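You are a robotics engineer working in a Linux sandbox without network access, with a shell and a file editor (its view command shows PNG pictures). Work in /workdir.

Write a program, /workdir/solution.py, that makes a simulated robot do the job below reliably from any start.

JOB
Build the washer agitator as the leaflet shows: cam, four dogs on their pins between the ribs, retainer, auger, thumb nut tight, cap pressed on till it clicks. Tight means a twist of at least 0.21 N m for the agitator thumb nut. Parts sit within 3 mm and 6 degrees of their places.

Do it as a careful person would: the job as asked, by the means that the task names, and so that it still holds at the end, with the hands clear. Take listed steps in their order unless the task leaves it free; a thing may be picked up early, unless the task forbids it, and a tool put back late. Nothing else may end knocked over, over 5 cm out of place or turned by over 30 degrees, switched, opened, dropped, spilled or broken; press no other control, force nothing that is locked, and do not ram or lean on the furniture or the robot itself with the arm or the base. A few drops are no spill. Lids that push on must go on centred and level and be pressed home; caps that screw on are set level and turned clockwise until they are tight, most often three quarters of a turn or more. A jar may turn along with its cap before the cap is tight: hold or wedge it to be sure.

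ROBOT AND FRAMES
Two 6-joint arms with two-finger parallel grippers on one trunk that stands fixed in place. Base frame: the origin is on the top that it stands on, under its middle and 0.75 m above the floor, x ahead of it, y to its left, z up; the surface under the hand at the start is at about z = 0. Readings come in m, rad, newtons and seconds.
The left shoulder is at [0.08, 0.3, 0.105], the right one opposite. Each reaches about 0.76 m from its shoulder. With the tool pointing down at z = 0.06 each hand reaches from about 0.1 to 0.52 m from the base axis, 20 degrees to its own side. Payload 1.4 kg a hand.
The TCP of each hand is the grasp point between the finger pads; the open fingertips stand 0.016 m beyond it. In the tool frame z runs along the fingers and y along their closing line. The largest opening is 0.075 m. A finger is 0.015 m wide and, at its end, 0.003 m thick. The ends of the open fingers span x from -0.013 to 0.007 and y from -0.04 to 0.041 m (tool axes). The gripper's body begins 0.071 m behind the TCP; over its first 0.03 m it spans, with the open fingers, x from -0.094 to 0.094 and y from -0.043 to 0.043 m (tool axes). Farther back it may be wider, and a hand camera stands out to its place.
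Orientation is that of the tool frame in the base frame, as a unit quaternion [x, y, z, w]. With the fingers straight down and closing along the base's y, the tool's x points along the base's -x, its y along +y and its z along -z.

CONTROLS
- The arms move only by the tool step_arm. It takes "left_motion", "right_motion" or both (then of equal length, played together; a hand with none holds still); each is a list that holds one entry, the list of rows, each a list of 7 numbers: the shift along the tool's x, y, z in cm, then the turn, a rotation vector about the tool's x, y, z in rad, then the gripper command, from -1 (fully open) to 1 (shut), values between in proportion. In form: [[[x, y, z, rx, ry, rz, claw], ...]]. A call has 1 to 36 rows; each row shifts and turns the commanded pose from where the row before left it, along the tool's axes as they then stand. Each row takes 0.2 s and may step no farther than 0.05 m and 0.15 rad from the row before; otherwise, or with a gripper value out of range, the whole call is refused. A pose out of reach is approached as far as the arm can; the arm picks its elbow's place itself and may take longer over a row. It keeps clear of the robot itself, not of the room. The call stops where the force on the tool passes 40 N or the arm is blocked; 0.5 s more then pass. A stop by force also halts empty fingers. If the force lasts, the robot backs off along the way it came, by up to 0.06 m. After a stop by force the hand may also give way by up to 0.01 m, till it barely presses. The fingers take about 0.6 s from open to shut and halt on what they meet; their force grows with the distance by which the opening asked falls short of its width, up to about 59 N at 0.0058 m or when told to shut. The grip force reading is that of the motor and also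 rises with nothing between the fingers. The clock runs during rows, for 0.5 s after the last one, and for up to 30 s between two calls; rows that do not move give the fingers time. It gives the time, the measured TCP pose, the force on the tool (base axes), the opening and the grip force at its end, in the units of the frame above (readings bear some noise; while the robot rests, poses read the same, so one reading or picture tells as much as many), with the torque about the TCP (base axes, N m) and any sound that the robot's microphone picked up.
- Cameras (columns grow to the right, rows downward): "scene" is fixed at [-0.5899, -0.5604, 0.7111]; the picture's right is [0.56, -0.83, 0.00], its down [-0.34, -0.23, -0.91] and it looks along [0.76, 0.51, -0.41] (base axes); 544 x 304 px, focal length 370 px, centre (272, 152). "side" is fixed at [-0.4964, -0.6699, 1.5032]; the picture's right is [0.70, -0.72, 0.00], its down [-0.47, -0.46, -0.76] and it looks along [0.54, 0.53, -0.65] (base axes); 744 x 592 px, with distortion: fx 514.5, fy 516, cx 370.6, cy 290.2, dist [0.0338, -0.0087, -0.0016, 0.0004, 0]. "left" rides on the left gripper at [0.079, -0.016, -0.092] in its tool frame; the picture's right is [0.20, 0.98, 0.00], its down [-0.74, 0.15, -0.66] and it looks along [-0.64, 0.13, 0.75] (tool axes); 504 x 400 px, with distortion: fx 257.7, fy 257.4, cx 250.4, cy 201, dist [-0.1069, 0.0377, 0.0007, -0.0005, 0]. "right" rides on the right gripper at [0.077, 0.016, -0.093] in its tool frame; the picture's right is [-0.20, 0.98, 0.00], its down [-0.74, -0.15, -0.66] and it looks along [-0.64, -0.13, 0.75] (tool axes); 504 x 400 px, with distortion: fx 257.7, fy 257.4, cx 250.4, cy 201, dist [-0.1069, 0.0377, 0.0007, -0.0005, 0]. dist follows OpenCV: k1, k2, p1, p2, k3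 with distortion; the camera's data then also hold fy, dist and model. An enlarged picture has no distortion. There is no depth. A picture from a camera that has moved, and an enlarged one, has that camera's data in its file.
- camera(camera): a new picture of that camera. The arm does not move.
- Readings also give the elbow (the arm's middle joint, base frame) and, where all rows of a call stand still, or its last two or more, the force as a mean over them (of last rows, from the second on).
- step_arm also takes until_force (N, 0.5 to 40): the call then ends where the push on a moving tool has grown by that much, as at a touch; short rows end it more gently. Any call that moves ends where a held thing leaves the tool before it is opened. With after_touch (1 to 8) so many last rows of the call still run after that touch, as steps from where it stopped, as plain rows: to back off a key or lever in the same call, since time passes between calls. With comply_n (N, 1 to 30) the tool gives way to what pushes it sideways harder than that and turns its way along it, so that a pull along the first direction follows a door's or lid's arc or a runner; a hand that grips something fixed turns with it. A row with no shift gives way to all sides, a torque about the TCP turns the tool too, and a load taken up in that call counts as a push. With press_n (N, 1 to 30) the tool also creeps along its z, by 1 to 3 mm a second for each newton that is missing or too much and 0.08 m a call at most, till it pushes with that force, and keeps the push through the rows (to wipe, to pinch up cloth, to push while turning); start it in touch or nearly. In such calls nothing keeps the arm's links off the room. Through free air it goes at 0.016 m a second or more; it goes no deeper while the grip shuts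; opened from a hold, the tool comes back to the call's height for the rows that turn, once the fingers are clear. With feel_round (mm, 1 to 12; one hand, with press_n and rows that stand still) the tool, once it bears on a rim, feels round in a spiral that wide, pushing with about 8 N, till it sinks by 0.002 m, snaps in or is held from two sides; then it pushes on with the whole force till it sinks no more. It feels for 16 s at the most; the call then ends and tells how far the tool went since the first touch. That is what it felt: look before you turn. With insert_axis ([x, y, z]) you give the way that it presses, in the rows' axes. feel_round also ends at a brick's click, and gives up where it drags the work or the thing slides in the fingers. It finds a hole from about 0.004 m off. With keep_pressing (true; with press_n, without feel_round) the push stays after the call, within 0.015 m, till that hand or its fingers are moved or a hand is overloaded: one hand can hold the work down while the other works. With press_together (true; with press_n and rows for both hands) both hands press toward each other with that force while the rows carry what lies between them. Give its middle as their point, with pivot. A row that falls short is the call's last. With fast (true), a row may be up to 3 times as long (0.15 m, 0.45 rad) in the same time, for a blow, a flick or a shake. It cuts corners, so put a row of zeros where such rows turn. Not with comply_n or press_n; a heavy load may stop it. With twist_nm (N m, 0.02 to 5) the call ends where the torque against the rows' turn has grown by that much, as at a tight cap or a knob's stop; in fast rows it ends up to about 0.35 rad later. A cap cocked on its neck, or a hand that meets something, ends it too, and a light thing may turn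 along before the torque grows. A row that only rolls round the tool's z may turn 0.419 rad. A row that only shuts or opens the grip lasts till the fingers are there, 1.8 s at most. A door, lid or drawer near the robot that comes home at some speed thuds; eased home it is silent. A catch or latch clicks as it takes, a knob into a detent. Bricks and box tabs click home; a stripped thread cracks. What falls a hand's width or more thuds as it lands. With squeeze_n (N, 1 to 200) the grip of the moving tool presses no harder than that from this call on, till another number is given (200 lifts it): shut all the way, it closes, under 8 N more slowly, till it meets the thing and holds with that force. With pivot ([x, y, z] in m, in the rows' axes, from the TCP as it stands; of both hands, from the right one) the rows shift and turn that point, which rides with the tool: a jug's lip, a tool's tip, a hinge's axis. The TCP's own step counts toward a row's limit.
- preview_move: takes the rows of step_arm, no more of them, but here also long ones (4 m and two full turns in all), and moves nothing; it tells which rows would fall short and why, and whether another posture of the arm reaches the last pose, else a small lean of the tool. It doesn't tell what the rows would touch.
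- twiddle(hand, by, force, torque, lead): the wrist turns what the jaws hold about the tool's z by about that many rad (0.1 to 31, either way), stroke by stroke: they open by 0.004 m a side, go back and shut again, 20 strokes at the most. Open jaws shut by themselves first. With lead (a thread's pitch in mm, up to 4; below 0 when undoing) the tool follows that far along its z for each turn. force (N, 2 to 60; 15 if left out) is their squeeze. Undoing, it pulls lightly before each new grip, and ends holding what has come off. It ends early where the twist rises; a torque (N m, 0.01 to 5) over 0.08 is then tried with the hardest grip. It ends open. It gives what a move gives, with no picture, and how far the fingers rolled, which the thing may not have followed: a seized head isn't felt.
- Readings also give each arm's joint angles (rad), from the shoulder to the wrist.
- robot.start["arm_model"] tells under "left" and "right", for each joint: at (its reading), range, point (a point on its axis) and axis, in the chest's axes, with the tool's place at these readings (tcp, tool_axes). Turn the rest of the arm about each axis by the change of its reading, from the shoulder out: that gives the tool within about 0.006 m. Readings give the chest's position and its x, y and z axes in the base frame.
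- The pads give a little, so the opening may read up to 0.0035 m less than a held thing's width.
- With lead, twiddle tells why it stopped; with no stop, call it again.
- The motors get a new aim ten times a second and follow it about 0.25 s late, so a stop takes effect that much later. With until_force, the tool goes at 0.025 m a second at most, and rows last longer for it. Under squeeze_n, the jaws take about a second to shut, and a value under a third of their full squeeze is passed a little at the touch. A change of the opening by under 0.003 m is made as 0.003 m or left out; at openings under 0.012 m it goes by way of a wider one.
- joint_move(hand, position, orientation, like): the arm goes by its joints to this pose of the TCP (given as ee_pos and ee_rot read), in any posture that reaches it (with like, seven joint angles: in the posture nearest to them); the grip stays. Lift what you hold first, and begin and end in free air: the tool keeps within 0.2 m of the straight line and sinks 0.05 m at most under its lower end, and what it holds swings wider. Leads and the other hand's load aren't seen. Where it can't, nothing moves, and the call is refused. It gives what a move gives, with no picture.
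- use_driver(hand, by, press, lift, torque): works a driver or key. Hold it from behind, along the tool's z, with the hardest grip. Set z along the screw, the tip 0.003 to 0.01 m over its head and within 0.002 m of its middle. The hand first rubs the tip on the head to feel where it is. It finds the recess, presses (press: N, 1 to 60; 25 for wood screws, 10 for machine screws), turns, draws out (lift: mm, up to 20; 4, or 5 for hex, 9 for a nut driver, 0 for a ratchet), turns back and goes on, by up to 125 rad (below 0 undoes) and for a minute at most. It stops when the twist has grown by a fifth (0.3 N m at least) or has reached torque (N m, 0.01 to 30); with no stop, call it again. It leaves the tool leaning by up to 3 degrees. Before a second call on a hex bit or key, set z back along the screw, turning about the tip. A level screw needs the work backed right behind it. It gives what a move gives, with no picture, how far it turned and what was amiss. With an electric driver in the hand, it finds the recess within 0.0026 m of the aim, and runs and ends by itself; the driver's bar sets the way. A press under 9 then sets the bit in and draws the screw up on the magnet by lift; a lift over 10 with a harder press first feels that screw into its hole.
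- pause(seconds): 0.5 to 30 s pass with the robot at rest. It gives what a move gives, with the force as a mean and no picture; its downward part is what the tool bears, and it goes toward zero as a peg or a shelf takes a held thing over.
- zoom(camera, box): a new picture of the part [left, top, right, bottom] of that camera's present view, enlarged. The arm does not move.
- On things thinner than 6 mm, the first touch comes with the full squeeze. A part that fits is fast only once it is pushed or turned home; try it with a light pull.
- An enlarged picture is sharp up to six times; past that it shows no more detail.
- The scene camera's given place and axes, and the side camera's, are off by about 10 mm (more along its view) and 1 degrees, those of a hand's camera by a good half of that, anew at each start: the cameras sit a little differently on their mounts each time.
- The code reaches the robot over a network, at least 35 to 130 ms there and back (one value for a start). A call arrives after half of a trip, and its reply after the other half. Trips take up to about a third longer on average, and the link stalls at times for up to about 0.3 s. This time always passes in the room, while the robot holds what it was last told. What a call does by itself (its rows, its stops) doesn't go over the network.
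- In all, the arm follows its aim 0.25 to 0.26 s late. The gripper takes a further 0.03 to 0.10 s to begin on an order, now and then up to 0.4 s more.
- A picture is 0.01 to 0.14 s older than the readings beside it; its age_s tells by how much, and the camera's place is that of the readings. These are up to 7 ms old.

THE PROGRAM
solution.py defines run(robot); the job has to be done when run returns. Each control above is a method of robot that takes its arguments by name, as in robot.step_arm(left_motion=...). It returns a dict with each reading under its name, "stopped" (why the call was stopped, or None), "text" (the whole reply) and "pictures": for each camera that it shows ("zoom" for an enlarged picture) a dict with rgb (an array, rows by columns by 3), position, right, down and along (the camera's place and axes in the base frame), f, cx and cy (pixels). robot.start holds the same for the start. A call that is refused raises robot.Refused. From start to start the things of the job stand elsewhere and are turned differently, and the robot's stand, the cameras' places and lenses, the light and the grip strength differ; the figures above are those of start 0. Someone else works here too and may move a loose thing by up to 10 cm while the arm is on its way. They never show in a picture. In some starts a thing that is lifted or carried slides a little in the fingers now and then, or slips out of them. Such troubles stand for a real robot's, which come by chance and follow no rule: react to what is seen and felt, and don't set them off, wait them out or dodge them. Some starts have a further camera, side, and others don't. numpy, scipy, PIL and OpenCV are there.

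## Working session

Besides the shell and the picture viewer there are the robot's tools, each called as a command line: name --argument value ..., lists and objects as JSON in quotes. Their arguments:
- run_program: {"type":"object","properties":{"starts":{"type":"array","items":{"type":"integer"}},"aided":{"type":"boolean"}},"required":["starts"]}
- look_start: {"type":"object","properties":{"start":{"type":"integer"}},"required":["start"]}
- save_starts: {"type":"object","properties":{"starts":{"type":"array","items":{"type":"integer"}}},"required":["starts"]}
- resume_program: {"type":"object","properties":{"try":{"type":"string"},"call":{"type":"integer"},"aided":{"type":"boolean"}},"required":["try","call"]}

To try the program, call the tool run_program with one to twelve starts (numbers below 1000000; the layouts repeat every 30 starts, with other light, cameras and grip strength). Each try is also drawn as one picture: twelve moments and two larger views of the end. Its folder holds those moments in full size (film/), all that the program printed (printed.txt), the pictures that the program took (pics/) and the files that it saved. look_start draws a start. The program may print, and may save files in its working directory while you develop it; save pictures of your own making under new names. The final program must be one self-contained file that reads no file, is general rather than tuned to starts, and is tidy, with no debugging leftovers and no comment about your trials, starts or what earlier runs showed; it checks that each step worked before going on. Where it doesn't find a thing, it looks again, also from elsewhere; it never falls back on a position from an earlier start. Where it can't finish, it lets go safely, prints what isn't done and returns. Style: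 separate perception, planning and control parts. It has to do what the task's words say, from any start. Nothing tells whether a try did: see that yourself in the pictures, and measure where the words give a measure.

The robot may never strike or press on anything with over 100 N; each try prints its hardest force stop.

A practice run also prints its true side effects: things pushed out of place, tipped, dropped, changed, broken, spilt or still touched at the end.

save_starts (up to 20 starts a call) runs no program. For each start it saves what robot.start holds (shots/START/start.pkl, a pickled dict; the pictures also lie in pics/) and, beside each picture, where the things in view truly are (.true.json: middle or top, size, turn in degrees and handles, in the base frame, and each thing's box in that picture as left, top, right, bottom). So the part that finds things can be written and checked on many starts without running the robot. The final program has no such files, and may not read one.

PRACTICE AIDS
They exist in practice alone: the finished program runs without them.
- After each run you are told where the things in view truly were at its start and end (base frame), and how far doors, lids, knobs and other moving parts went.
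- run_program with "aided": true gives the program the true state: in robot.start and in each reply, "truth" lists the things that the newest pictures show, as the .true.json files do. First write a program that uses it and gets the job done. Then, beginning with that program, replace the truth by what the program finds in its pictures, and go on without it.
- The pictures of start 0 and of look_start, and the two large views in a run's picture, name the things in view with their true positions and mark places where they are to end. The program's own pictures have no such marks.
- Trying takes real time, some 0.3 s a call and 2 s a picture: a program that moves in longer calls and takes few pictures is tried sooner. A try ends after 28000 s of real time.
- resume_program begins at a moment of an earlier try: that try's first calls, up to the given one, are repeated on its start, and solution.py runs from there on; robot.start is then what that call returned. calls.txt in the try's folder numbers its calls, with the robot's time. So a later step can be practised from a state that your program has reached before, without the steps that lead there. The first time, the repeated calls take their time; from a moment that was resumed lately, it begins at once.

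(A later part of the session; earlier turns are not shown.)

```bash
cd /workdir; grep -A75 "== c.* fit dog 1" runs/030_start40/log.txt | grep -v " settle " | cut -c1-160 | head -48; grep "dog" runs/030_start40/truth.txt | awk -F'[ ;]' '{print}' | python3 -c "
import sys,re
last=None
for l in sys.stdin:
    c=l.split()[0];d=[x for x in re.findall(r'dog \[([^\]]*)\] y(\S+) t(\d+)',l) if int(x[0].split()[1])<110 and int(x[0].split()[2])<60]
    if d and d!=last and 200<int(c[1:])<430:print(c,d);last=d
"
```

```text
== c221 fit dog 1 t=366 cpu=96 wall=04:31:01 rss=176
  #64 c225 sight dog 0.67 (258.0 54.4 8.6 y27.0 t89.0) d [-4.6 -9.3  2.2] [-2.1 -0.8  0.4] 0.7s
   c230-230 shut 25.9 mm 21 N
  #65 c232 sight_load dog 0.76 (7.4 -6.6 12.3 y90.1 t91.0) d [ 0.4 -0.  -1.2] [-0.1 -1.2 -0. ] 0.4s
   c223-232 take left dog (258.0 54.4 8.6 y27.0 t89.0)
  #66 c234 sight_load dog 0.71 (7.5 -6.6 12.1 y90.0 t91.2) d [ 0.2  0.  -0.2] [-0.  -0.2 -0. ] 0.4s
   c237-241 lower [-0.2  0.4 -4.3 10.3  5.7  0.7] lag [ 1.4 -2.5 12.3] F [-0.3  1.8  8.5]
  #67 c245 anyhow dog 0.69 (155.0 26.5 11.2 y14.6 t91.8) mid [159.9  35.   10. ] from [158.8  34.6  11. ] 11.5s
  #68 c248 sight dog 0.71 (156.0 26.1 10.8 y14.9 t91.8) d [ 1.  -0.4 -0.4] [ 0.  -0.1  0.3] 0.7s
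   c254-254 shut 25.9 mm 21 N
  #69 c256 sight_load dog 0.70 (-6.9 -6.6 13.2 y90.2 t89.9) d [-0.1  0.   0.5] [ 0.2 -0.1  0.2] 0.4s
   c246-256 take left dog (156.0 26.1 10.8 y14.9 t91.8)
  #70 c258 sight_load dog 0.68 (-6.9 -6.6 13.2 y90.3 t89.9) d [-0.  -0.1  0. ] [0.2 0.1 0.1] 0.4s
   c261-265 lower [-0.1  0.8 -3.2  7.8  1.9 -2.5] lag [-0.7 -3.3  9.3] F [ 1.  -2.3  7.3]
  #71 c269 anyhow dog 0.68 (150.5 40.3 10.7 y15.3 t91.7) mid [155.3  48.9   9.6] from [155.1  47.8   9.8] 11.5s
  #72 c272 sight dog 0.71 (150.4 39.6 10.4 y15.4 t91.6) d [-0.1 -0.7 -0.3] [0.1 0.1 0.1] 0.7s
   c278-278 shut 25.9 mm 21 N
  #73 c280 sight_load dog 0.71 (-6.3 -6.6 12.4 y90.5 t89.3) d [ 0.6 -0.  -0.7] [-0.  -0.9  0.1] 0.3s
   c270-280 take left dog (150.4 39.6 10.4 y15.4 t91.6)
  #74 c282 sight_load dog 0.70 (-6.3 -6.7 12.4 y90.7 t89.3) d [ 0. -0. -0.] [0.2 0.  0.2] 0.4s
   c285-288 lower [ 0.5  1.  -4.3  8.  -2.5  0.9] lag [-0.3 -2.2  8.9] F [ 0.7 -2.2  8.9]
  #75 c292 anyhow dog 0.70 (146.5 52.8 10.6 y14.3 t88.6) mid [155.   47.8   9.9] from [154.4  47.6  10.9] 11.2s
  #76 c295 sight dog 0.70 (147.6 52.7 9.9 y14.6 t88.3) d [ 1.1 -0.1 -0.7] [-0.3  0.   0.3] 0.7s
   c300-300 shut 25.9 mm 21 N
  #77 c302 sight_load dog 0.69 (5.9 -6.6 13.8 y90.3 t90.0) d [-0.2  0.   0.2] [-0.1 -0.1  0.5] 0.4s
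   c293-302 take left dog (147.6 52.7 9.9 y14.6 t88.3)
  #78 c304 sight_load dog 0.71 (5.9 -6.6 13.7 y90.4 t90.0) d [ 0.  0. -0.] [ 0.1 -0.   0.1] 0.4s
   c307-310 lower [-0.2  1.4 -3.4  5.9  7.7 -2.7] lag [ 1.5 -4.5  9.2] F [ 1.8 -3.4  6.9]
  #79 c314 anyhow dog 0.71 (151.7 40.2 10.5 y15.3 t88.4) mid [160.3  35.3   9.8] from [158.7  33.7  10.2] 11.6s
!! c315 Trying to fit dog 1: no grasp suits the dog.
== c315 recover right opening 28.5
  #80 c320 sight base 0.78 (261.1 -98.9 0.1 y38.7 t0.3) d [-1.   0.9  0.2] [ 0.1 -0.3  0.2] 0.4s
  #81 c324 sight dog 0.70 (151.3 39.0 9.6 y15.3 t88.1) d [-0.5 -1.2 -0.9] [-0.3 -0.2 -0. ] 0.7s
   c334-334 shut 25.9 mm 21 N
  #82 c336 sight_load dog 0.69 (8.6 -6.5 13.3 y90.4 t90.0) d [-0.2  0.1 -0.3] [ 0.4 -0.   0.3] 0.3s
   c322-336 take left dog (151.3 39.0 9.6 y15.3 t88.1)
  #83 c338 sight_load dog 0.70 (8.6 -6.4 13.2 y90.6 t89.9) d [ 0.  0. -0.] [0.2 0.  0.2] 0.4s
   c342-346 lower [ 0.2 -0.2 -3.3  6.7  1.3 -4.6] lag [-1.  -1.4 11.4] F [ 0.  -1.1  7.8]
  #84 c350 anyhow dog 0.69 (154.2 28.0 10.9 y15.9 t91.8) mid [158.9  36.6   9.8] from [158.4  35.3  10. ] 11.0s
  #85 c353 sight dog 0.71 (155.3 27.4 10.7 y16.2 t91.9) d [ 1.1 -0.6 -0.1] [-0.1 -0.1  0.4] 0.7s
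   c358-358 shut 25.9 mm 21 N
  #86 c360 sight_load dog 0.72 (-7.5 -6.6 14.3 y90.1 t90.1) d [-0.1  0.   0.4] [ 0.4 -0.   0.1] 0.3s
   c351-360 take left dog (155.3 27.4 10.7 y16.2 t91.9)
  #87 c362 sight_load dog 0.72 (-7.5 -6.6 14.3 y90.2 t90.1) d [ 0. -0.  0.] [0.1 0.  0.1] 0.4s
   c365-369 lower [-0.   0.4 -3.1  4.9  0.  -3.9] lag [-1.1 -2.7  9.6] F [-1.4 -3.3  8.5]
  #88 c373 anyhow dog 0.70 (151.1 40.6 10.8 y15.3 t91.6) mid [156.   49.2   9.7] from [155.   48.2   9.7] 10.8s
  #89 c376 sight dog 0.72 (151.1 40.4 10.3 y15.5 t91.6) d [-0.  -0.2 -0.5] [-0.   0.   0.2] 0.6s
   c381-381 shut 25.9 mm 21 N
c201 [('267  55   6', '27.0', '90')]
c230 [('268  56   6', '27.0', '90')]
c231 [('265  58  32', '27.0', '91')]
c233 [('159  38  36', '15.0', '93')]
c235 [('159  37  16', '15.0', '91')]
c236 [('159  38  12', '14.0', '92')]
c237 [('159  38   9', '14.0', '92')]
c238 [('158  38   7', '14.0', '92')]
c243 [('159  39   6', '14.0', '90')]
c254 [('161  39   6', '15.0', '90')]
c255 [('160  42  31', '15.0', '91')]
c257 [('155  51  35', '15.0', '92')]
c259 [('154  52  16', '15.0', '91')]
c260 [('153  54  13', '15.0', '91')]
c261 [('154  53  11', '15.0', '91')]
c262 [('154  52   8', '15.0', '92')]
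c263 [('154  52   7', '15.0', '91')]
c267 [('154  52   6', '15.0', '90')]
c279 [('153  54  32', '15.0', '91')]
c281 [('155  53  36', '15.0', '92')]
c283 [('155  49  15', '15.0', '92')]
c284 [('155  51  11', '15.0', '92')]
c285 [('154  52   8', '15.0', '92')]
c286 [('154  52   7', '15.0', '92')]
c290 [('155  52   6', '14.0', '90')]
c300 [('156  52   6', '14.0', '90')]
c301 [('153  53  34', '14.0', '91')]
c303 [('158  40  38', '15.0', '91')]
c304 [('158  39  38', '15.0', '91')]
c305 [('159  37  16', '15.0', '91')]
c306 [('159  38  11', '15.0', '92')]
c307 [('159  39   8', '15.0', '92')]
c308 [('159  38   7', '15.0', '92')]
c309 [('159  39   7', '15.0', '92')]
c310 [('159  39   7', '15.0', '91')]
c312 [('160  39   6', '15.0', '90')]
c335 [('158  38  32', '15.0', '91')]
c337 [('157  40  34', '15.0', '93')]
c339 [('160  35  20', '15.0', '91')]
c340 [('159  36  18', '15.0', '91')]
c341 [('158  40  13', '15.0', '92')]
c342 [('158  39  10', '15.0', '91')]
c343 [('158  40   7', '15.0', '92')]
c348 [('158  40   6', '16.0', '90')]
c358 [('161  41   6', '16.0', '90')]
c359 [('158  44  32', '16.0', '91')]
c361 [('156  51  37', '15.0', '92')]
c363 [('153  53  16', '15.0', '91')]
c364 [('153  53  12', '15.0', '92')]
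c365 [('153  52  10', '15.0', '92')]
c366 [('154  52   8', '15.0', '92')]
c367 [('153  52   7', '15.0', '92')]
c371 [('155  53   6', '15.0', '90')]
c381 [('156  53   6', '15.0', '90')]
c382 [('155  55  33', '16.0', '91')]
c384 [('154  53  37', '15.0', '92')]
c386 [('156  47  14', '15.0', '92')]
c387 [('155  51  10', '15.0', '93')]
c388 [('154  51   8', '15.0', '92')]
c389 [('154  51   7', '15.0', '92')]
c393 [('155  52   6', '14.0', '90')]
c404 [('157  53   6', '14.0', '90')]
c405 [('155  55  35', '14.0', '91')]
c407 [('153  54  37', '15.0', '93')]
c409 [('155  48  17', '15.0', '91')]
c410 [('155  50  13', '15.0', '92')]
c411 [('155  51  12', '15.0', '92')]
c412 [('154  52   9', '15.0', '92')]
c413 [('154  52   7', '15.0', '92')]
c417 [('155  52   6', '15.0', '90')]
```

```bash
cd /workdir; wc -l src/*.py; cat src/00*.py src/10_geometry.py src/20_shapes.py src/25_kinds.py
```

```text
  117 src/10_geometry.py
  165 src/20_shapes.py
  173 src/25_kinds.py
  262 src/30_vision.py
   98 src/40_model.py
  193 src/50_planning.py
  192 src/60_control.py
  459 src/70_skills.py
  241 src/80_job.py
 1900 total
"""Builds the washer agitator: cam, four dogs, retainer, auger, thumb nut and cap.

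The hand cameras find the parts by fitting edge models to their pictures. Each arm first
calibrates its camera on its own fingers, and its joints on a part seen from several sides.
The left hand brings what the right cannot reach to a free spot; the right hand assembles.
"""
import copy
import heapq
import itertools
from collections import namedtuple
from dataclasses import dataclass, field
from functools import cached_property

import cv2
import numpy as np
from scipy.ndimage import gaussian_filter1d
from scipy.optimize import least_squares
from scipy.spatial import ConvexHull
from scipy.spatial.transform import Rotation

MM = 1e-3
DEG = np.pi / 180
UP = np.array([0.0, 0.0, 1.0])


class Setback(Exception):
    """A step did not work out; it may be tried again."""


# ======================================================================================
# Geometry: poses are 4 x 4 matrices, alone or in stacks
# ======================================================================================

inverse = np.linalg.inv


def frame(position=(0, 0, 0), turn=(0, 0, 0)):
    pose = np.eye(4)
    pose[:3, :3] = Rotation.from_rotvec(turn).as_matrix()
    pose[:3, 3] = position
    return pose


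def spin(angle):
    return frame(turn=angle * UP)


def hand_frame(position, heading, pitch):
    """The tool pointing down, its camera looking along heading, its fingers leaning that way by pitch."""
    return frame(position) @ spin(heading) @ frame(turn=(0, np.pi - pitch, 0))


def apply(pose, points):
    return np.asarray(points) @ np.swapaxes(pose[..., :3, :3], -1, -2) + (
        pose[:3, 3] if pose.ndim == 2 else pose[:, None, :3, 3])


def raised(pose, height):
    return frame(height * UP) @ pose


def nudge(pose, step):
    """Shifts a pose by step[:3] and turns it about its own origin by step[3:], in the outer axes."""
    moved = frame(turn=step[3:]) @ pose
    moved[:3, 3] = pose[:3, 3] + step[:3]
    return moved


def offset(pose, origin):
    """The step that nudges origin to pose."""
    turn = pose[..., :3, :3] @ np.swapaxes(origin[..., :3, :3], -1, -2)
    return np.concatenate([pose[..., :3, 3] - origin[..., :3, 3], Rotation.from_matrix(turn).as_rotvec()], -1)


def norm(vectors):
    return np.linalg.norm(vectors, axis=-1)


def unit(vectors):
    return vectors / np.maximum(norm(vectors), 1e-12)[..., None]


def apart(a, b):
    """The level distance between two poses."""
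    return norm(a[:2, 3] - b[:2, 3])


def yaw_of(pose):
    return np.arctan2(pose[1, 0], pose[0, 0])


def tilt_of(pose):
    return np.arccos(np.clip(pose[2, 2], -1, 1))


def levelled(pose):
    return frame(pose[:3, 3], yaw_of(pose) * UP)


def leans(pose):
    return tilt_of(pose) > 4 * DEG


def resting(pose):
    """The measured pose of a thing on the table, levelled unless it clearly leans."""
    return pose if leans(pose) else levelled(pose)


def ring(radius, height, count):
    angles = np.arange(count) * 2 * np.pi / count
    return np.c_[radius * np.cos(angles), radius * np.sin(angles), np.full(count, height)]


def grid(*axes):
    return np.array(list(itertools.product(*axes)), float)


# ======================================================================================
# Perception: shapes, given in mm. A piece has edges to look for and may hide other edges.
# ======================================================================================

class Wire:
    """An edge along a chain of corners."""

    def __init__(self, corners):
        self.corners = np.array(corners, float) * MM

    def edges(self, eye, gap):
        """Points about gap apart and the edge's direction at each."""
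        sides = np.diff(self.corners, axis=0)
        run = np.r_[0, np.cumsum(norm(sides))]
        count = max(1, round(run[-1] / gap))
        at = (np.arange(count) + 0.5) * run[-1] / count
        side = np.searchsorted(run, at) - 1
        along = unit(sides)[side]
        return self.corners[side] + (at - run[side])[:, None] * along, along

    def hides(self, points, eye):
        return np.zeros(len(points), bool)


class Hull:
    """A convex solid round its corners, without edges of its own."""

    def __init__(self, corners):
        self.planes = ConvexHull(np.array(corners, float) * MM).equations

    def edges(self, eye, gap):
        return np.empty((0, 3)), np.empty((0, 3))

    def hides(self, points, eye):
        height = points @ self.planes[:, :3].T + self.planes[:, 3] + 0.1 * MM
        climb = (eye - points) @ self.planes[:, :3].T
        crossing = -height / np.where(climb == 0, 1e-12, climb)
        enters = np.where(climb < 0, crossing, 0).max(1)
        return np.maximum(enters, 0) < np.where(climb >= 0, crossing, 1).min(1)


class Lathe:
    """A solid of revolution; its profile (radius, height) runs up the outside."""
    CELL = 0.1 * MM
    RAY_STEPS = np.r_[0.3, 0.6, 1, 1.5, np.arange(2, 20), np.arange(20, 120, 2)] * MM

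    def __init__(self, profile, centre=(0, 0, 0), faint=()):
        self.profile = np.array(profile, float) * MM
        self.centre = np.array(centre, float) * MM
        self.circles = [c for i, c in enumerate(self.profile) if c[0] > 0 and i not in faint]
        outline = np.round(self.profile / self.CELL).astype(np.int32) + (0, 1)
        section = cv2.fillPoly(np.zeros(outline.max(0)[::-1] + 3, np.uint8), [outline], 1)
        self.section = cv2.erode(section, np.ones((3, 3), np.uint8)) > 0

    def edges(self, eye, gap):
        points, along = [], []
        for radius, height in self.circles:
            points.append(ring(radius, height, max(12, int(2 * np.pi * radius / gap))))
            along.append(np.cross(UP, points[-1]) / radius)
        x, y, z = eye - self.centre
        for (r0, z0), (r1, z1) in zip(self.profile, self.profile[1:]):
            if z1 - z0 < 1.5 * MM:
                continue
            grazing = (r0 + (r1 - r0) * (z - z0) / (z1 - z0)) / max(np.hypot(x, y), MM)
            for side in (-1, 1) if abs(grazing) < 1 else ():
                outline = apply(spin(np.arctan2(y, x) + side * np.arccos(grazing)), [(r0, 0, z0), (r1, 0, z1)])
                found = Wire(outline / MM).edges(eye, gap)
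                points.append(found[0])
                along.append(found[1])
        return np.vstack(points) + self.centre, np.vstack(along)

    def hides(self, points, eye):
        start, ray = points - self.centre, unit(eye - points)
        near = np.abs(np.cross(start, unit(ray * (1, 1, 0)))[:, 2]) < self.profile[:, 0].max()
        probes = (start[near, None] + ray[near, None] * self.RAY_STEPS[:, None]) / self.CELL
        rows = np.clip(probes[..., 2] + 1.5, 0, self.section.shape[0] - 1).astype(int)
        columns = np.clip(np.hypot(probes[..., 0], probes[..., 1]) + 0.5, 0, self.section.shape[1] - 1).astype(int)
        near[near] = self.section[rows, columns].any(1)
        return near


def around(corners, angle):
    return apply(spin(angle * DEG), corners)


def base_shape():
    pieces = [Lathe([(0, 13.2), (100, 13.2), (100, 16.7), (49, 32.7), (49, 58), (45.1, 58), (45.1, 70), (43.1, 72),
                     (5, 72), (5, 111.2), (3.75, 112.2), (3.75, 150), (2.5, 151.3), (0, 151.3)])]
    fin = [(95.2, 16.7), (95.2, 31), (72, 47), (48, 55), (48, 30.7)]
    for angle in (45, 135, 225, 315):
        faces = [around([(r, side, z) for r, z in fin], angle) for side in (-1.6, 1.6)]
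        pieces += [Hull(np.vstack(faces)), Wire(faces[0][:4]), Wire(faces[1][:4])]
    return pieces


DOG_SEATS = np.array([spin(angle * DEG) @ frame((29 * MM, 0, 6 * MM), 75 * DEG * UP) for angle in (0, 90, 180, 270)])


def by_each_pin(corners):
    """Corners given in a seated dog's frame, in the cam's frame."""
    return apply(DOG_SEATS, np.array(corners) * MM) / MM


def cam_shape():
    pieces = [Lathe([(5.5, 0), (43, 0), (43, 5.2), (42.6, 6), (11, 6), (11, 34.5), (9.5, 36), (5.5, 36)], faint=[0])]
    pieces += [Lathe([(0, 0), (2.6, 0), (2.6, 14.45), (1.6, 15.5), (0, 15.5)], pin) for pin, in by_each_pin([(0, 0, 0)])]
    for y in (-7.9, 7.9):
        for rib in by_each_pin([(10, y - 1, 3.8), (15, y - 1, 3.8), (15, y + 1, 3.8), (10, y + 1, 3.8)]):
            pieces += [Hull(np.vstack([rib, rib - 4 * UP])), Wire(rib[[0, 1, 2, 3, 0]])]
    return pieces


def dog_shape():
    def tail(z, inset=0):
        return [(4.5, inset - 6.3, z), (20, inset - 4.4, z), (20, 4.4 - inset, z), (4.5, 6.3 - inset, z)]

    foot, low, high, top = tail(0, 1.15), tail(1.4), tail(12.6), tail(14, 1.15)
    return [Lathe([(3.1, 1), (4.15, 0), (6.05, 0), (6.8, 1), (6.8, 13), (6.05, 14), (4.15, 14), (3.1, 13)]),
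            Hull(foot + low + high + top), Wire(foot), Wire(top),
            Wire([high[0], high[1], low[1], low[0], high[0]]), Wire([high[3], high[2], low[2], low[3], high[3]])]


def retainer_shape():
    return [Lathe([(11.8, 0), (41, 0), (41, 3), (16, 3), (16, 16.2), (15.2, 17), (11.8, 17)])]


def auger_shape():
    turns = np.linspace(0, 1.15, 81)
    flight = np.c_[61 * np.cos(2 * np.pi * turns), 61 * np.sin(2 * np.pi * turns), 6.5 + 30 * turns]
    rims = np.array([flight, flight - 2 * UP])
    blade = np.vstack([rims, rims * (0.75, 0.75, 1)])
    return [Lathe([(0, 0), (49, 0), (49, 46), (26, 64), (26, 76), (23, 76), (23, 82.5), (21.5, 84), (4.5, 84),
                   (4.5, 79), (0, 79)], faint=[9]),
            *map(Wire, rims), *(Hull(np.vstack(blade[:, i:i + 5:2])) for i in range(0, 80, 4))]


def nut_shape():
    return [Lathe([(0, 11), (3.9, 11), (3.9, 1.4), (5.4, 0), (13, 0), (14, 0.8), (14, 13.95), (13, 15), (0, 15)], faint=[1])]


def cap_shape():
    return [Lathe([(0, 26), (23.3, 26), (23.3, 0), (26.25, 0), (26.25, 26), (24.9, 29.1), (0, 31)], faint=[1])]


FULL_OPENING = 75 * MM
FINGER_OUTLINE = [(6.3, 21.4, -46), (6, 7.4, -11.5), (5.7, 2.6, 15.8), (4.9, 0, 15.7), (-6.5, 0, 15.2),
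                  (-27.5, 0.4, -10), (-48.5, 2, -33)]
FINGER_SECTIONS = [(16, -6, 3), (-11, -28, 7.5), (-46, -66, 21.5), (-57, -94, 24)]  # z, back edge's x, thickness
PALM = [(-94, 10), (-43, 43), (-90, -57)]


def both_fingers(corners, opening):
    """Corners measured from a pad, placed on either finger."""
    placed = np.array(corners, float) + (0, opening / MM / 2, 0)
    return [placed, placed * (1, -1, 1)]


def hand_cover(opening):
    """What the hand hides from its camera, with a narrow border."""
    sections = [[(x, y, z + 0.7) for x in (6.8, back - 1) for y in (-0.4, thickness + 0.7)]
                for z, back, thickness in FINGER_SECTIONS]
    fingers = [Hull(corners) for a, b in zip(sections, sections[1:]) for corners in both_fingers(a + b, opening)]
    return fingers + [Hull(grid(PALM[0], (-70, 70), PALM[2]))]


# ======================================================================================
# The parts
# ======================================================================================

Grasp = namedtuple("Grasp", "tool width")  # the tool's pose in the part's frame, and the width between the pads


@dataclass(eq=False)
class Kind:
    name: str
    shape: list  # pieces; the first is the round body, with its origin at the middle of its foot
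    colour: tuple  # ranges of hue, saturation and value, the table being white
    patch: tuple  # radius and height (mm) of a ring on its upper side that has this colour
    bulk: list  # cylinders that enclose it: x, y, radius, bottom, top (mm)
    period: int = 0  # degrees of turn after which it looks the same; 0 when round
    grasps: list = ()  # to fit it with,
    spare_grasps: list = ()  # further ones, only to move it from an awkward place,
    tipping_grasps: list = ()  # and ones to stand it up again
    upset: int = 40  # degrees by which it may be tilted and still be picked up
    count: int = 1

    @cached_property
    def skin(self):
        """Points over its surface."""
        rings = []
        for x, y, radius, bottom, top in np.array(self.bulk) * MM:
            rings += [ring(r, bottom, 6 + int(r / 0.0015)) + (x, y, 0) for r in np.arange(radius, 0, -0.012)]
            rings.append(ring(radius, top, 6 + int(radius / 0.0015)) + (x, y, 0))
        return np.vstack(rings)

    @cached_property
    def middle(self):
        return (self.skin.min(0) + self.skin.max(0)) / 2

    @cached_property
    def radius(self):
        """Of a ball round its middle."""
        return norm(self.skin - self.middle).max()

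    @cached_property
    def height(self):
        return self.skin[:, 2].max()


def grasps(width, tip, pitches, headings=(0,), x=0):
    """Grasps from above whose fingertips end tip mm over the part's foot."""
    return [Grasp(frame((x * MM, 0, tip * MM)) @ hand_frame((0, 0, 0), heading * DEG, pitch * DEG)
                  @ frame(-(16 + 5.5 * np.tan(abs(pitch) * DEG)) * MM * UP), width * MM)
            for heading in headings for pitch in pitches]


def slanted_grasps(width, middle, depth, pitches, headings=(0,)):
    """Grasps whose fingertips end depth mm beyond the part's middle."""
    return [Grasp(hand_frame(np.array(middle) * MM, heading * DEG, pitch * DEG) @ frame((depth - 16) * MM * UP), width * MM)
            for heading in headings for pitch in pitches]


def stack(*tiers):
    """Coaxial cylinders from the foot up, each given by its radius and top."""
    return [(0, 0, radius, 0, top) for radius, top in tiers]


LEANS = (-36, -28, -20, -10, 20, 30, 40)
FROM_THE_SIDE = (-90, -68, -60, -52, -45, 54, 60, 68, 75, 90)
FROM_BELOW = (-148, -142, -136, 144, 150, 156)
BASE = Kind("base", base_shape(), ((185, 240), (0.1, 0.6), (0.2, 0.85)), (80, 23),
            stack((100, 21), (88, 25), (75, 29), (62, 33), (49, 72), (5, 151))
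            + [(x, y, 6, 0, z) for r, top in ((54, 55), (63, 52), (72, 49), (81, 45), (90, 39))
               for x, y, z in around(ring(r, top, 4), 45)],
            90, grasps(7.5, 128, (0, 10, 20, 30)), upset=0)
CAM = Kind("cam", cam_shape(), ((38, 62), (0.45, 1), (0.6, 2)), (38, 6),
           stack((43, 6), (11, 36)) + [(x, y, 2.6, 6, z) for x, y, z in np.vstack(
               by_each_pin([(0, 0, 15), (12.5, -7.9, 4), (12.5, 7.9, 4)]))],
           90, grasps(22, 21, (0, 9, 13, 18, 24), range(0, 90, 15)), grasps(22, 21, LEANS, range(0, 90, 30)))
DOG = Kind("dog", dog_shape(), ((205, 232), (0.5, 1), (0.45, 2)), (5.2, 14),
           [(0, 0, 7, 0, 14), (8, 0, 6.5, 0, 14), (15, 0, 6, 0, 14)], 360,
           grasps(26.8, 4, (0, 10), (90, 270), x=6.6),
           grasps(26.8, 4, LEANS, (90, 270), x=6.6) + grasps(13.6, 4, (0, 10, *LEANS), (0, 180), x=3),
           slanted_grasps(26.8, (6.6, 0, 7), 2, FROM_THE_SIDE, (90, 270)), upset=90, count=4)
RETAINER = Kind("retainer", retainer_shape(), ((0, 360), (0, 0.2), (0.35, 0.85)), (31, 3),
                stack((41, 3), (16, 17)), 0, grasps(32, 5.5, (0, 10, 17, 24)), grasps(32, 5.5, LEANS))
AUGER = Kind("auger", auger_shape(), ((0, 360), (0, 0.15), (0.8, 2)), (14, 84),
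             stack((61, 42), (49, 50), (38, 60), (26, 84)), 360,
             grasps(52, 65, (20, 27, 34, 41), range(0, 360, 20)), grasps(52, 65, (-20, -10, 0, 10)))
NUT = Kind("thumb nut", nut_shape(), ((0, 360), (0, 0.45), (0, 0.36)), (7, 15),
           stack((14, 15)), 0, grasps(28, 4.5, (5, 10, 14, 18, 24, 30)), grasps(28, 4.5, (0, *LEANS)),
           slanted_grasps(28, (0, 0, 7.5), 3, FROM_THE_SIDE + FROM_BELOW), upset=180)
CAP = Kind("cap", cap_shape(), ((168, 200), (0.4, 1), (0.3, 1.2)), (15, 31),
           stack((26.5, 31)), 0, grasps(52.5, 14, (0, 10, 17, 24)), grasps(52.5, 14, LEANS),
           slanted_grasps(52.5, (0, 0, 13), 4, FROM_THE_SIDE + FROM_BELOW), upset=180)
KINDS = [BASE, AUGER, CAM, RETAINER, CAP, DOG, NUT]  # in the order of their size

ANY_TURN = np.array([spin(angle * DEG) for angle in range(0, 360, 15)])
HUB_GRASPS = grasps(22, 25, (0, 10, 20))  # to turn the cam with the dogs on it
NUT_SEAT = 84 * MM  # over the auger's foot, when screwed home


class Fitting:
    """How a part goes onto its guide, in heights over its seat (mm).

    At clear it passes over the guide, at looks it is sighted together with it, at mouth the close fit begins.
    """

    def __init__(self, guide, seats, clear, looks, mouth):
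        self.guide, self.seats = guide, seats
        self.clear, self.looks, self.mouth = clear * MM, np.array(looks) * MM, mouth * MM


FITTINGS = {
    CAM: Fitting(BASE, raised(ANY_TURN, 72 * MM), 93, (93, 83), 79),
    DOG: Fitting(CAM, DOG_SEATS, 30, (30, 20), 15.5),
    RETAINER: Fitting(CAM, raised(ANY_TURN, 21.5 * MM), 72, (72, 25), 14.5),
    AUGER: Fitting(BASE, raised(ANY_TURN, 58 * MM), 107, (46,), 40),
    NUT: Fitting(AUGER, raised(ANY_TURN, NUT_SEAT + 6 * MM), 18, (18, 8), 3.5),
    CAP: Fitting(AUGER, raised(ANY_TURN, 77 * MM), 37, (37, 14), 7),
}


@dataclass(eq=False)
class Thing:
    kind: Kind
    pose: np.ndarray
    riders: list = field(default_factory=list)  # the parts that are fitted onto it

    @property
    def middle(self):
        return apply(self.pose, self.kind.middle)

    @property
    def ground(self):
        """The point under its middle at the height of its lowest point."""
        return np.r_[self.middle[:2], apply(resting(self.pose), self.kind.skin)[:, 2].min()]

    def move_to(self, pose):
        for rider in self.riders:
            rider.move_to(levelled(pose) @ inverse(levelled(self.pose)) @ rider.pose)
        self.pose = pose

    def with_riders(self):
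        return [self] + [thing for rider in self.riders for thing in rider.with_riders()]


class Scene:
    """The things outside the hands. Of one that is sought, the pose only tells where to begin looking."""

    def __init__(self):
        sides = {BASE: -0.14, AUGER: -0.44, CAP: -0.44, NUT: -0.44, CAM: 0.27, RETAINER: 0.27, DOG: 0.27}
        self.sought = [Thing(kind, frame((0.28, sides[kind], 0))) for kind in KINDS for _ in range(kind.count)]
        self.standing = []

    def things(self, *spared):
        return [thing for root in self.standing for thing in root.with_riders() if thing not in spared]

    def loose(self, kind):
        return [thing for thing in self.standing if thing.kind is kind]

    def fitted(self, kind):
        return [thing for base in self.loose(BASE) for thing in base.with_riders() if thing.kind is kind]

    def lose(self, thing):
        self.standing.remove(thing)
        self.sought.append(thing)

    def find(self, thing, pose):
        thing.move_to(pose)
        self.sought.remove(thing)
        self.standing.append(thing)

    def join(self, part, guide):
        self.standing.remove(part)
        guide.riders.append(part)

cat: 'src/00*.py': No such file or directory
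```

```bash
cd /workdir; cat src/30_vision.py
```

```text
# ======================================================================================
# Perception: fitting shapes to pictures
# ======================================================================================

Fit = namedtuple("Fit", "pose score support information")  # the share of its edges that show; how much they explain
GOOD_FIT = 0.45
PLACES = grid(np.arange(0.03, 0.56, 0.036), np.arange(-0.72, 0.73, 0.036), (0,))  # on the table, to be searched

ATTITUDES = np.array([frame(turn=tilt * DEG * axis) for tilt in (0, 16, 34, 62, 90, 118, 155, 180)
                      for axis in ring(1, 0, max(1, round(20 * np.sin(tilt * DEG))))])


class View:
    """An undistorted picture, its camera's pose, and covers: (shape, pose) of what may hide things."""

    def __init__(self, picture, camera, covers=()):
        self.camera, self.covers = camera, list(covers)
        self.focal = picture["f"]
        self.centre = np.array([picture["cx"], picture["cy"]]) - 0.5
        self.rgb = np.asarray(picture["rgb"], np.float32) / 255
        if "dist" in picture:
            given, wanted = (np.array([[self.focal, 0, self.centre[0]], [0, fy, self.centre[1]], [0, 0, 1]])
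                             for fy in (picture["fy"], self.focal))
            self.rgb = cv2.undistort(self.rgb, given, np.array(picture["dist"], float), None, wanted)
        self.lab = cv2.cvtColor(self.rgb, cv2.COLOR_RGB2Lab)
        self.size = np.array(self.rgb.shape[1::-1])

    def seen_from(self, origin):
        """The same view, with all poses given in another frame."""
        view = copy.copy(self)
        view.camera = inverse(origin) @ self.camera
        view.covers = [(shape, inverse(origin) @ pose) for shape, pose in self.covers]
        return view

    def behind(self, things):
        """The same view, in which these things hide what lies behind them."""
        view = copy.copy(self)
        view.covers = self.covers + [(thing.kind.shape, thing.pose) for thing in things]
        return view

    def reduced(self, scale):
        """The same view in a smaller picture."""
        rgb = cv2.resize(self.rgb, None, fx=scale, fy=scale, interpolation=cv2.INTER_AREA)
        cx, cy = (self.centre + 0.5) * scale
        return View({"rgb": 255 * rgb, "f": self.focal * scale, "cx": cx, "cy": cy}, self.camera, self.covers)

    def local(self, points):
        return (points - self.camera[:3, 3]) @ self.camera[:3, :3]

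    def pixels(self, points):
        local = self.local(points)
        return self.focal * local[..., :2] / np.maximum(local[..., 2:], MM) + self.centre

    def pixel_size(self, point):
        return max(self.local(point)[2], 0.02) / self.focal

    def read(self, image, pixels):
        return cv2.remap(image, pixels.astype(np.float32), None, cv2.INTER_LINEAR)

    def shows(self, points, own=()):
        pixels = self.pixels(points)
        shown = np.all((pixels > 4) & (pixels < self.size - 5), 1)
        for shape, pose in [*own, *self.covers]:
            back = inverse(pose)
            for piece in shape:
                shown[shown] = ~piece.hides(apply(back, points[shown]), apply(back, self.camera[:3, 3]))
        return shown

    def overlooks(self, places, marks):
        """For each place: whether all marks round it show, from near and steeply enough to tell a thing there."""
        rays = self.camera[:3, 3] - places
        good = (unit(rays)[:, 2] > 0.55) & (norm(rays) < 0.48)
        good[good] = self.shows((places[good, None] + marks).reshape(-1, 3)).reshape(-1, len(marks)).all(1)
        return good

    def outline(self, shape, pose, gap=4):
        """The shape's visible edge points, gap pixels apart, and their directions, in its own frame."""
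        eye = apply(inverse(pose), self.camera[:3, 3])
        edges = [piece.edges(eye, gap * self.pixel_size(pose[:3, 3])) for piece in shape]
        points, along = (np.vstack(part) for part in zip(*edges))
        shown = self.shows(apply(pose, points), [(shape, pose)])
        return points[shown], along[shown]

    def normals(self, pose, points, along):
        ahead = self.pixels(apply(pose, points + 0.1 * MM * along)) - self.pixels(apply(pose, points))
        return unit(ahead)[:, ::-1] * (1, -1)

    @cached_property
    def edge_field(self):
        """Edge strength (up to 1) times the cosine and sine of twice the edge's angle."""
        smooth = cv2.GaussianBlur(self.lab, (0, 0), 1.2)
        gx, gy = cv2.Sobel(smooth, -1, 1, 0) / 8, cv2.Sobel(smooth, -1, 0, 1) / 8
        xx, yy, xy = (gx * gx).sum(2), (gy * gy).sum(2), (gx * gy).sum(2)
        return cv2.GaussianBlur(np.dstack([xx - yy, 2 * xy]) / (xx + yy + 1.5)[..., None], (0, 0), 0.8)

    @cached_property
    def colours(self):
        """Hue, saturation and value, with the table as white."""
        palest = self.rgb.min(2)
        low, high = np.percentile(palest, (80, 92))
        white = self.rgb[(palest >= low) & (palest <= high)].mean(0)
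        return cv2.cvtColor(self.rgb / white, cv2.COLOR_RGB2HSV)

    def share_of_colour(self, colour, points):
        """For each row of points, the share that shows this colour."""
        low, high = np.array(colour, np.float32).T
        return self.read(cv2.inRange(self.colours, low, high), self.pixels(points)).mean(1) / 255

    def nearest_edges(self, pixels, normals, tolerance):
        """For each pixel: how far along its normal the likeliest edge lies, and that edge's strength."""
        reach = int(np.ceil(2.5 * tolerance + 1))
        line = pixels[:, None] + np.arange(-reach - 3, reach + 4)[:, None] * normals[:, None]
        line = np.clip(line, 2, self.size - 3)
        aside = 1.5 * normals[:, None, ::-1] * (1, -1)
        profile = sum(self.read(self.lab, line + k * aside) for k in (-1, 0, 1)) / 3
        slope = norm(gaussian_filter1d(profile, max(0.8, tolerance / 6), axis=1, order=1))
        before, here, after = slope[:, 2:-4], slope[:, 3:-3], slope[:, 4:-2]
        peak = (here > before) & (here >= after)
        distance = np.arange(-reach, reach + 1) + peak * (before - after) / np.minimum(
            2 * (before - 2 * here + after), -1e-6)
        strength = peak * here ** 2 / (here ** 2 + 1.5 ** 2)
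        best = np.arange(len(pixels)), (strength * np.exp(-0.5 * (distance / tolerance) ** 2)).argmax(1)
        return distance[best], strength[best]


def shape_size(shape):
    return norm(shape[0].edges(UP, 5 * MM)[0]).max()


def agreement(view, shape, pose, shifts):
    """How well the picture's edges follow the shape's, for each shift of its pose."""
    points, along = view.outline(shape, pose)
    if len(points) < 12:
        return np.zeros(len(shifts))
    nx, ny = view.normals(pose, points, along).T
    placed, expected = apply(pose, points), np.c_[nx * nx - ny * ny, 2 * nx * ny]

    def scores(shifts, count):
        some = slice(None, None, 1 + len(points) // count)
        fields = (view.read(view.edge_field, view.pixels(placed[some] + batch[:, None]))
                  for batch in np.array_split(shifts, 1 + len(shifts) // 1000))
        return np.concatenate([np.tensordot(field, expected[some], 2) / field.shape[1] for field in fields])

    promising = np.argsort(-scores(shifts, 50))[:400]
    result = np.zeros(len(shifts))
    result[promising] = scores(shifts[promising], 300)
    return result


def refine(view, shape, pose, spread, expected=None):
    """Draws a pose onto the picture's edges. spread is the doubt about the expected pose, per axis."""
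    expected = pose if expected is None else expected
    prior = np.diag(np.asarray(spread, float) ** -2)
    wide = np.clip(min(spread[3:]) * shape_size(shape) / view.pixel_size(pose[:3, 3]), 4, 10)
    for tolerances in ((wide, 0.7 * wide, 0.5 * wide), (3, 2, 1.5), (1, 1)):
        points, along = view.outline(shape, pose)
        if len(points) < 15:
            return Fit(pose, 0.0, 0.0, np.zeros((6, 6)))
        for tolerance in tolerances:
            placed, normals = apply(pose, points), view.normals(pose, points, along)
            distance, strength = view.nearest_edges(view.pixels(placed), normals, tolerance)
            local = view.local(placed)
            rate = np.c_[normals, -(normals * local[:, :2]).sum(1) / local[:, 2]] * view.focal / local[:, 2:]
            rate = rate @ view.camera[:3, :3].T
            jacobian = np.c_[rate, np.cross(placed - pose[:3, 3], rate)]
            step = np.zeros(6)
            for _ in range(4):
                weight = strength / (1 + (2 * (distance - jacobian @ step) / tolerance) ** 2) ** 2 / tolerance ** 2
                information = jacobian.T @ (weight[:, None] * jacobian) / 3
                step = np.linalg.solve(information + prior,
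                                       jacobian.T @ (weight * distance) / 3 - prior @ offset(pose, expected))
            pose = nudge(pose, step)
    found = strength * (np.abs(distance - jacobian @ step) < 1.2)
    distinct = np.unique(view.pixels(placed) // 4, axis=0, return_index=True)[1]
    return Fit(pose, found.mean(), found.mean() * found[distinct].sum(), information)


def best_starts(view, shape, guesses, reach, depths):
    """Guessed poses, shifted by up to reach across the view at each of these depths; the best agreeing first."""
    place = guesses[0][:3, 3]
    step = 2.5 * view.pixel_size(place)
    steps = np.arange(-int(reach / step), int(reach / step) + 1) * step
    shifts = grid(steps, steps) @ view.camera[:3, :2].T + depths[:, None, None] * unit(place - view.camera[:3, 3])
    starts = []
    for pose in guesses:
        for layer, scores in zip(shifts, agreement(view, shape, pose, np.vstack(shifts)).reshape(len(depths), -1)):
            starts.append((scores.max(), frame(layer[scores.argmax()]) @ pose))
    return [pose for _, pose in sorted(starts, key=lambda start: -start[0])]


def track(view, shape, expected, spread, reach, turns=((0, 0, 0),)):
    """Fits a shape that lies within reach of the expected place, in one of these turns or near it."""
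    depths = np.arange(-int(reach / 0.005) - 1, int(reach / 0.005) + 2) * 0.005
    starts = best_starts(view, shape, [nudge(expected, np.r_[0, 0, 0, turn]) for turn in turns], reach, depths)
    return max((refine(view, shape, pose, spread, expected) for pose in starts[:4]), key=lambda fit: fit.score)


def fit_anyhow(view, kind, place):
    """Fits a thing that may lean or lie on its side, its middle being near the line of sight to a place."""
    middle, radius = kind.middle, kind.radius
    turns = ATTITUDES[ATTITUDES[:, 2, 2] > np.cos(kind.upset * DEG) - 0.01]
    shape = kind.shape if kind is DOG else kind.shape[:1]
    if kind is DOG:
        turns = np.array([turn for turn in np.vstack(turns[:, None] @ ANY_TURN[::2]) if abs(turn[2, 0]) < 0.5])
    coarse = view.reduced(min(1, 28 * view.pixel_size(place) / radius))
    depths = np.arange(-0.24, 0.07, 0.06) * norm(place - view.camera[:3, 3])
    starts = best_starts(coarse, shape, frame(place) @ turns @ frame(-middle), 0.6 * radius, depths)
    doubt, finalists = np.r_[[20 * MM] * 3, [15 * DEG] * 3], []
    for fit in sorted((refine(coarse, shape, pose, doubt) for pose in starts[:100]), key=lambda fit: -fit.support):
        marks = apply(fit.pose, [middle + radius * UP, middle - radius * UP])
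        if len(finalists) < 8 and all(norm(marks - other).max() > 0.2 * radius for other, _ in finalists):
            finalists.append((marks, fit.pose))
    bodies = [refine(view, shape, pose, doubt / 3).pose for _, pose in finalists]
    return max((refine(view, kind.shape, best_yaw(view, kind, pose), doubt / 3) for pose in bodies),
               key=lambda fit: fit.support)


def best_yaw(view, kind, pose):
    """The pose spun about its axis to where the kind's details show, or, if it has none, till its y is level."""
    if not kind.period:
        return pose @ spin(np.arctan2(pose[2, 1], pose[2, 0]))
    poses = [pose @ spin(angle * DEG) for angle in np.linspace(0, kind.period, 18 + kind.period // 20, False)]
    shifts = grid((-1, 0, 1), (-1, 0, 1), (0,)) * view.pixel_size(pose[:3, 3])
    return max(poses, key=lambda spun: agreement(view, kind.shape, spun, shifts).max())


def likely_places(view, kind, floors, least):
    """Upright poses, on these heights, where a kind's colour and some edges show; the best first."""
    radius, height = np.array(kind.patch) * MM
    spacing = 1.5 * MM if radius < 10 * MM else 2 * MM
    tile = grid(*[np.arange(-18 * MM, 18 * MM, spacing)] * 2, floors)
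    patch = ring(radius, height, 8)
    candidates = []
    for corner in PLACES[np.any([view.overlooks(PLACES, [mark]) for mark in ring(18 * MM, height, 4)], 0)]:
        shifts = tile[view.share_of_colour(kind.colour, (corner + tile)[:, None] + patch) > 0.6]
        if len(shifts):
            scores = agreement(view, kind.shape[:1], frame(corner), shifts)
            candidates.append((scores.max(), frame(corner + shifts[scores.argmax()])))
    return [pose for score, pose in sorted(candidates, key=lambda candidate: -candidate[0]) if score > least]


def detect(view, kind, floors, spread):
    """All upright things of a kind that stand on one of these heights, the best fit first."""
    fits = []
    for pose in likely_places(view, kind, floors, 0.25)[:2 + 2 * kind.count]:
        if all(apart(pose, fit.pose) > 22 * MM for fit in fits):
            body = refine(view, kind.shape[:1], pose, spread)
            fit = refine(view, kind.shape, best_yaw(view, kind, body.pose), spread)
            if fit.score > GOOD_FIT and view.shows(apply(fit.pose, ring(*np.array(kind.patch) * MM, 8))).mean() > 0.7:
                fits.append(fit)
    return sorted(fits, key=lambda fit: -fit.score)[:kind.count]


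def camera_mount(pictures, nominal):
    """The camera's pose on the tool, from the outline of the open fingers in its pictures."""
    fingers = [Wire(corners) for corners in both_fingers(FINGER_OUTLINE, FULL_OPENING)]
    fits = [track(View(picture, nominal), fingers, np.eye(4), [6 * MM] * 3 + [0.5 * DEG] * 3, 21 * MM)
            for picture in pictures]
    steps = [offset(fit.pose, np.eye(4)) for fit in fits if fit.score > 0.8 * max(other.score for other in fits)]
    return inverse(nudge(np.eye(4), np.median(steps, 0))) @ nominal
```

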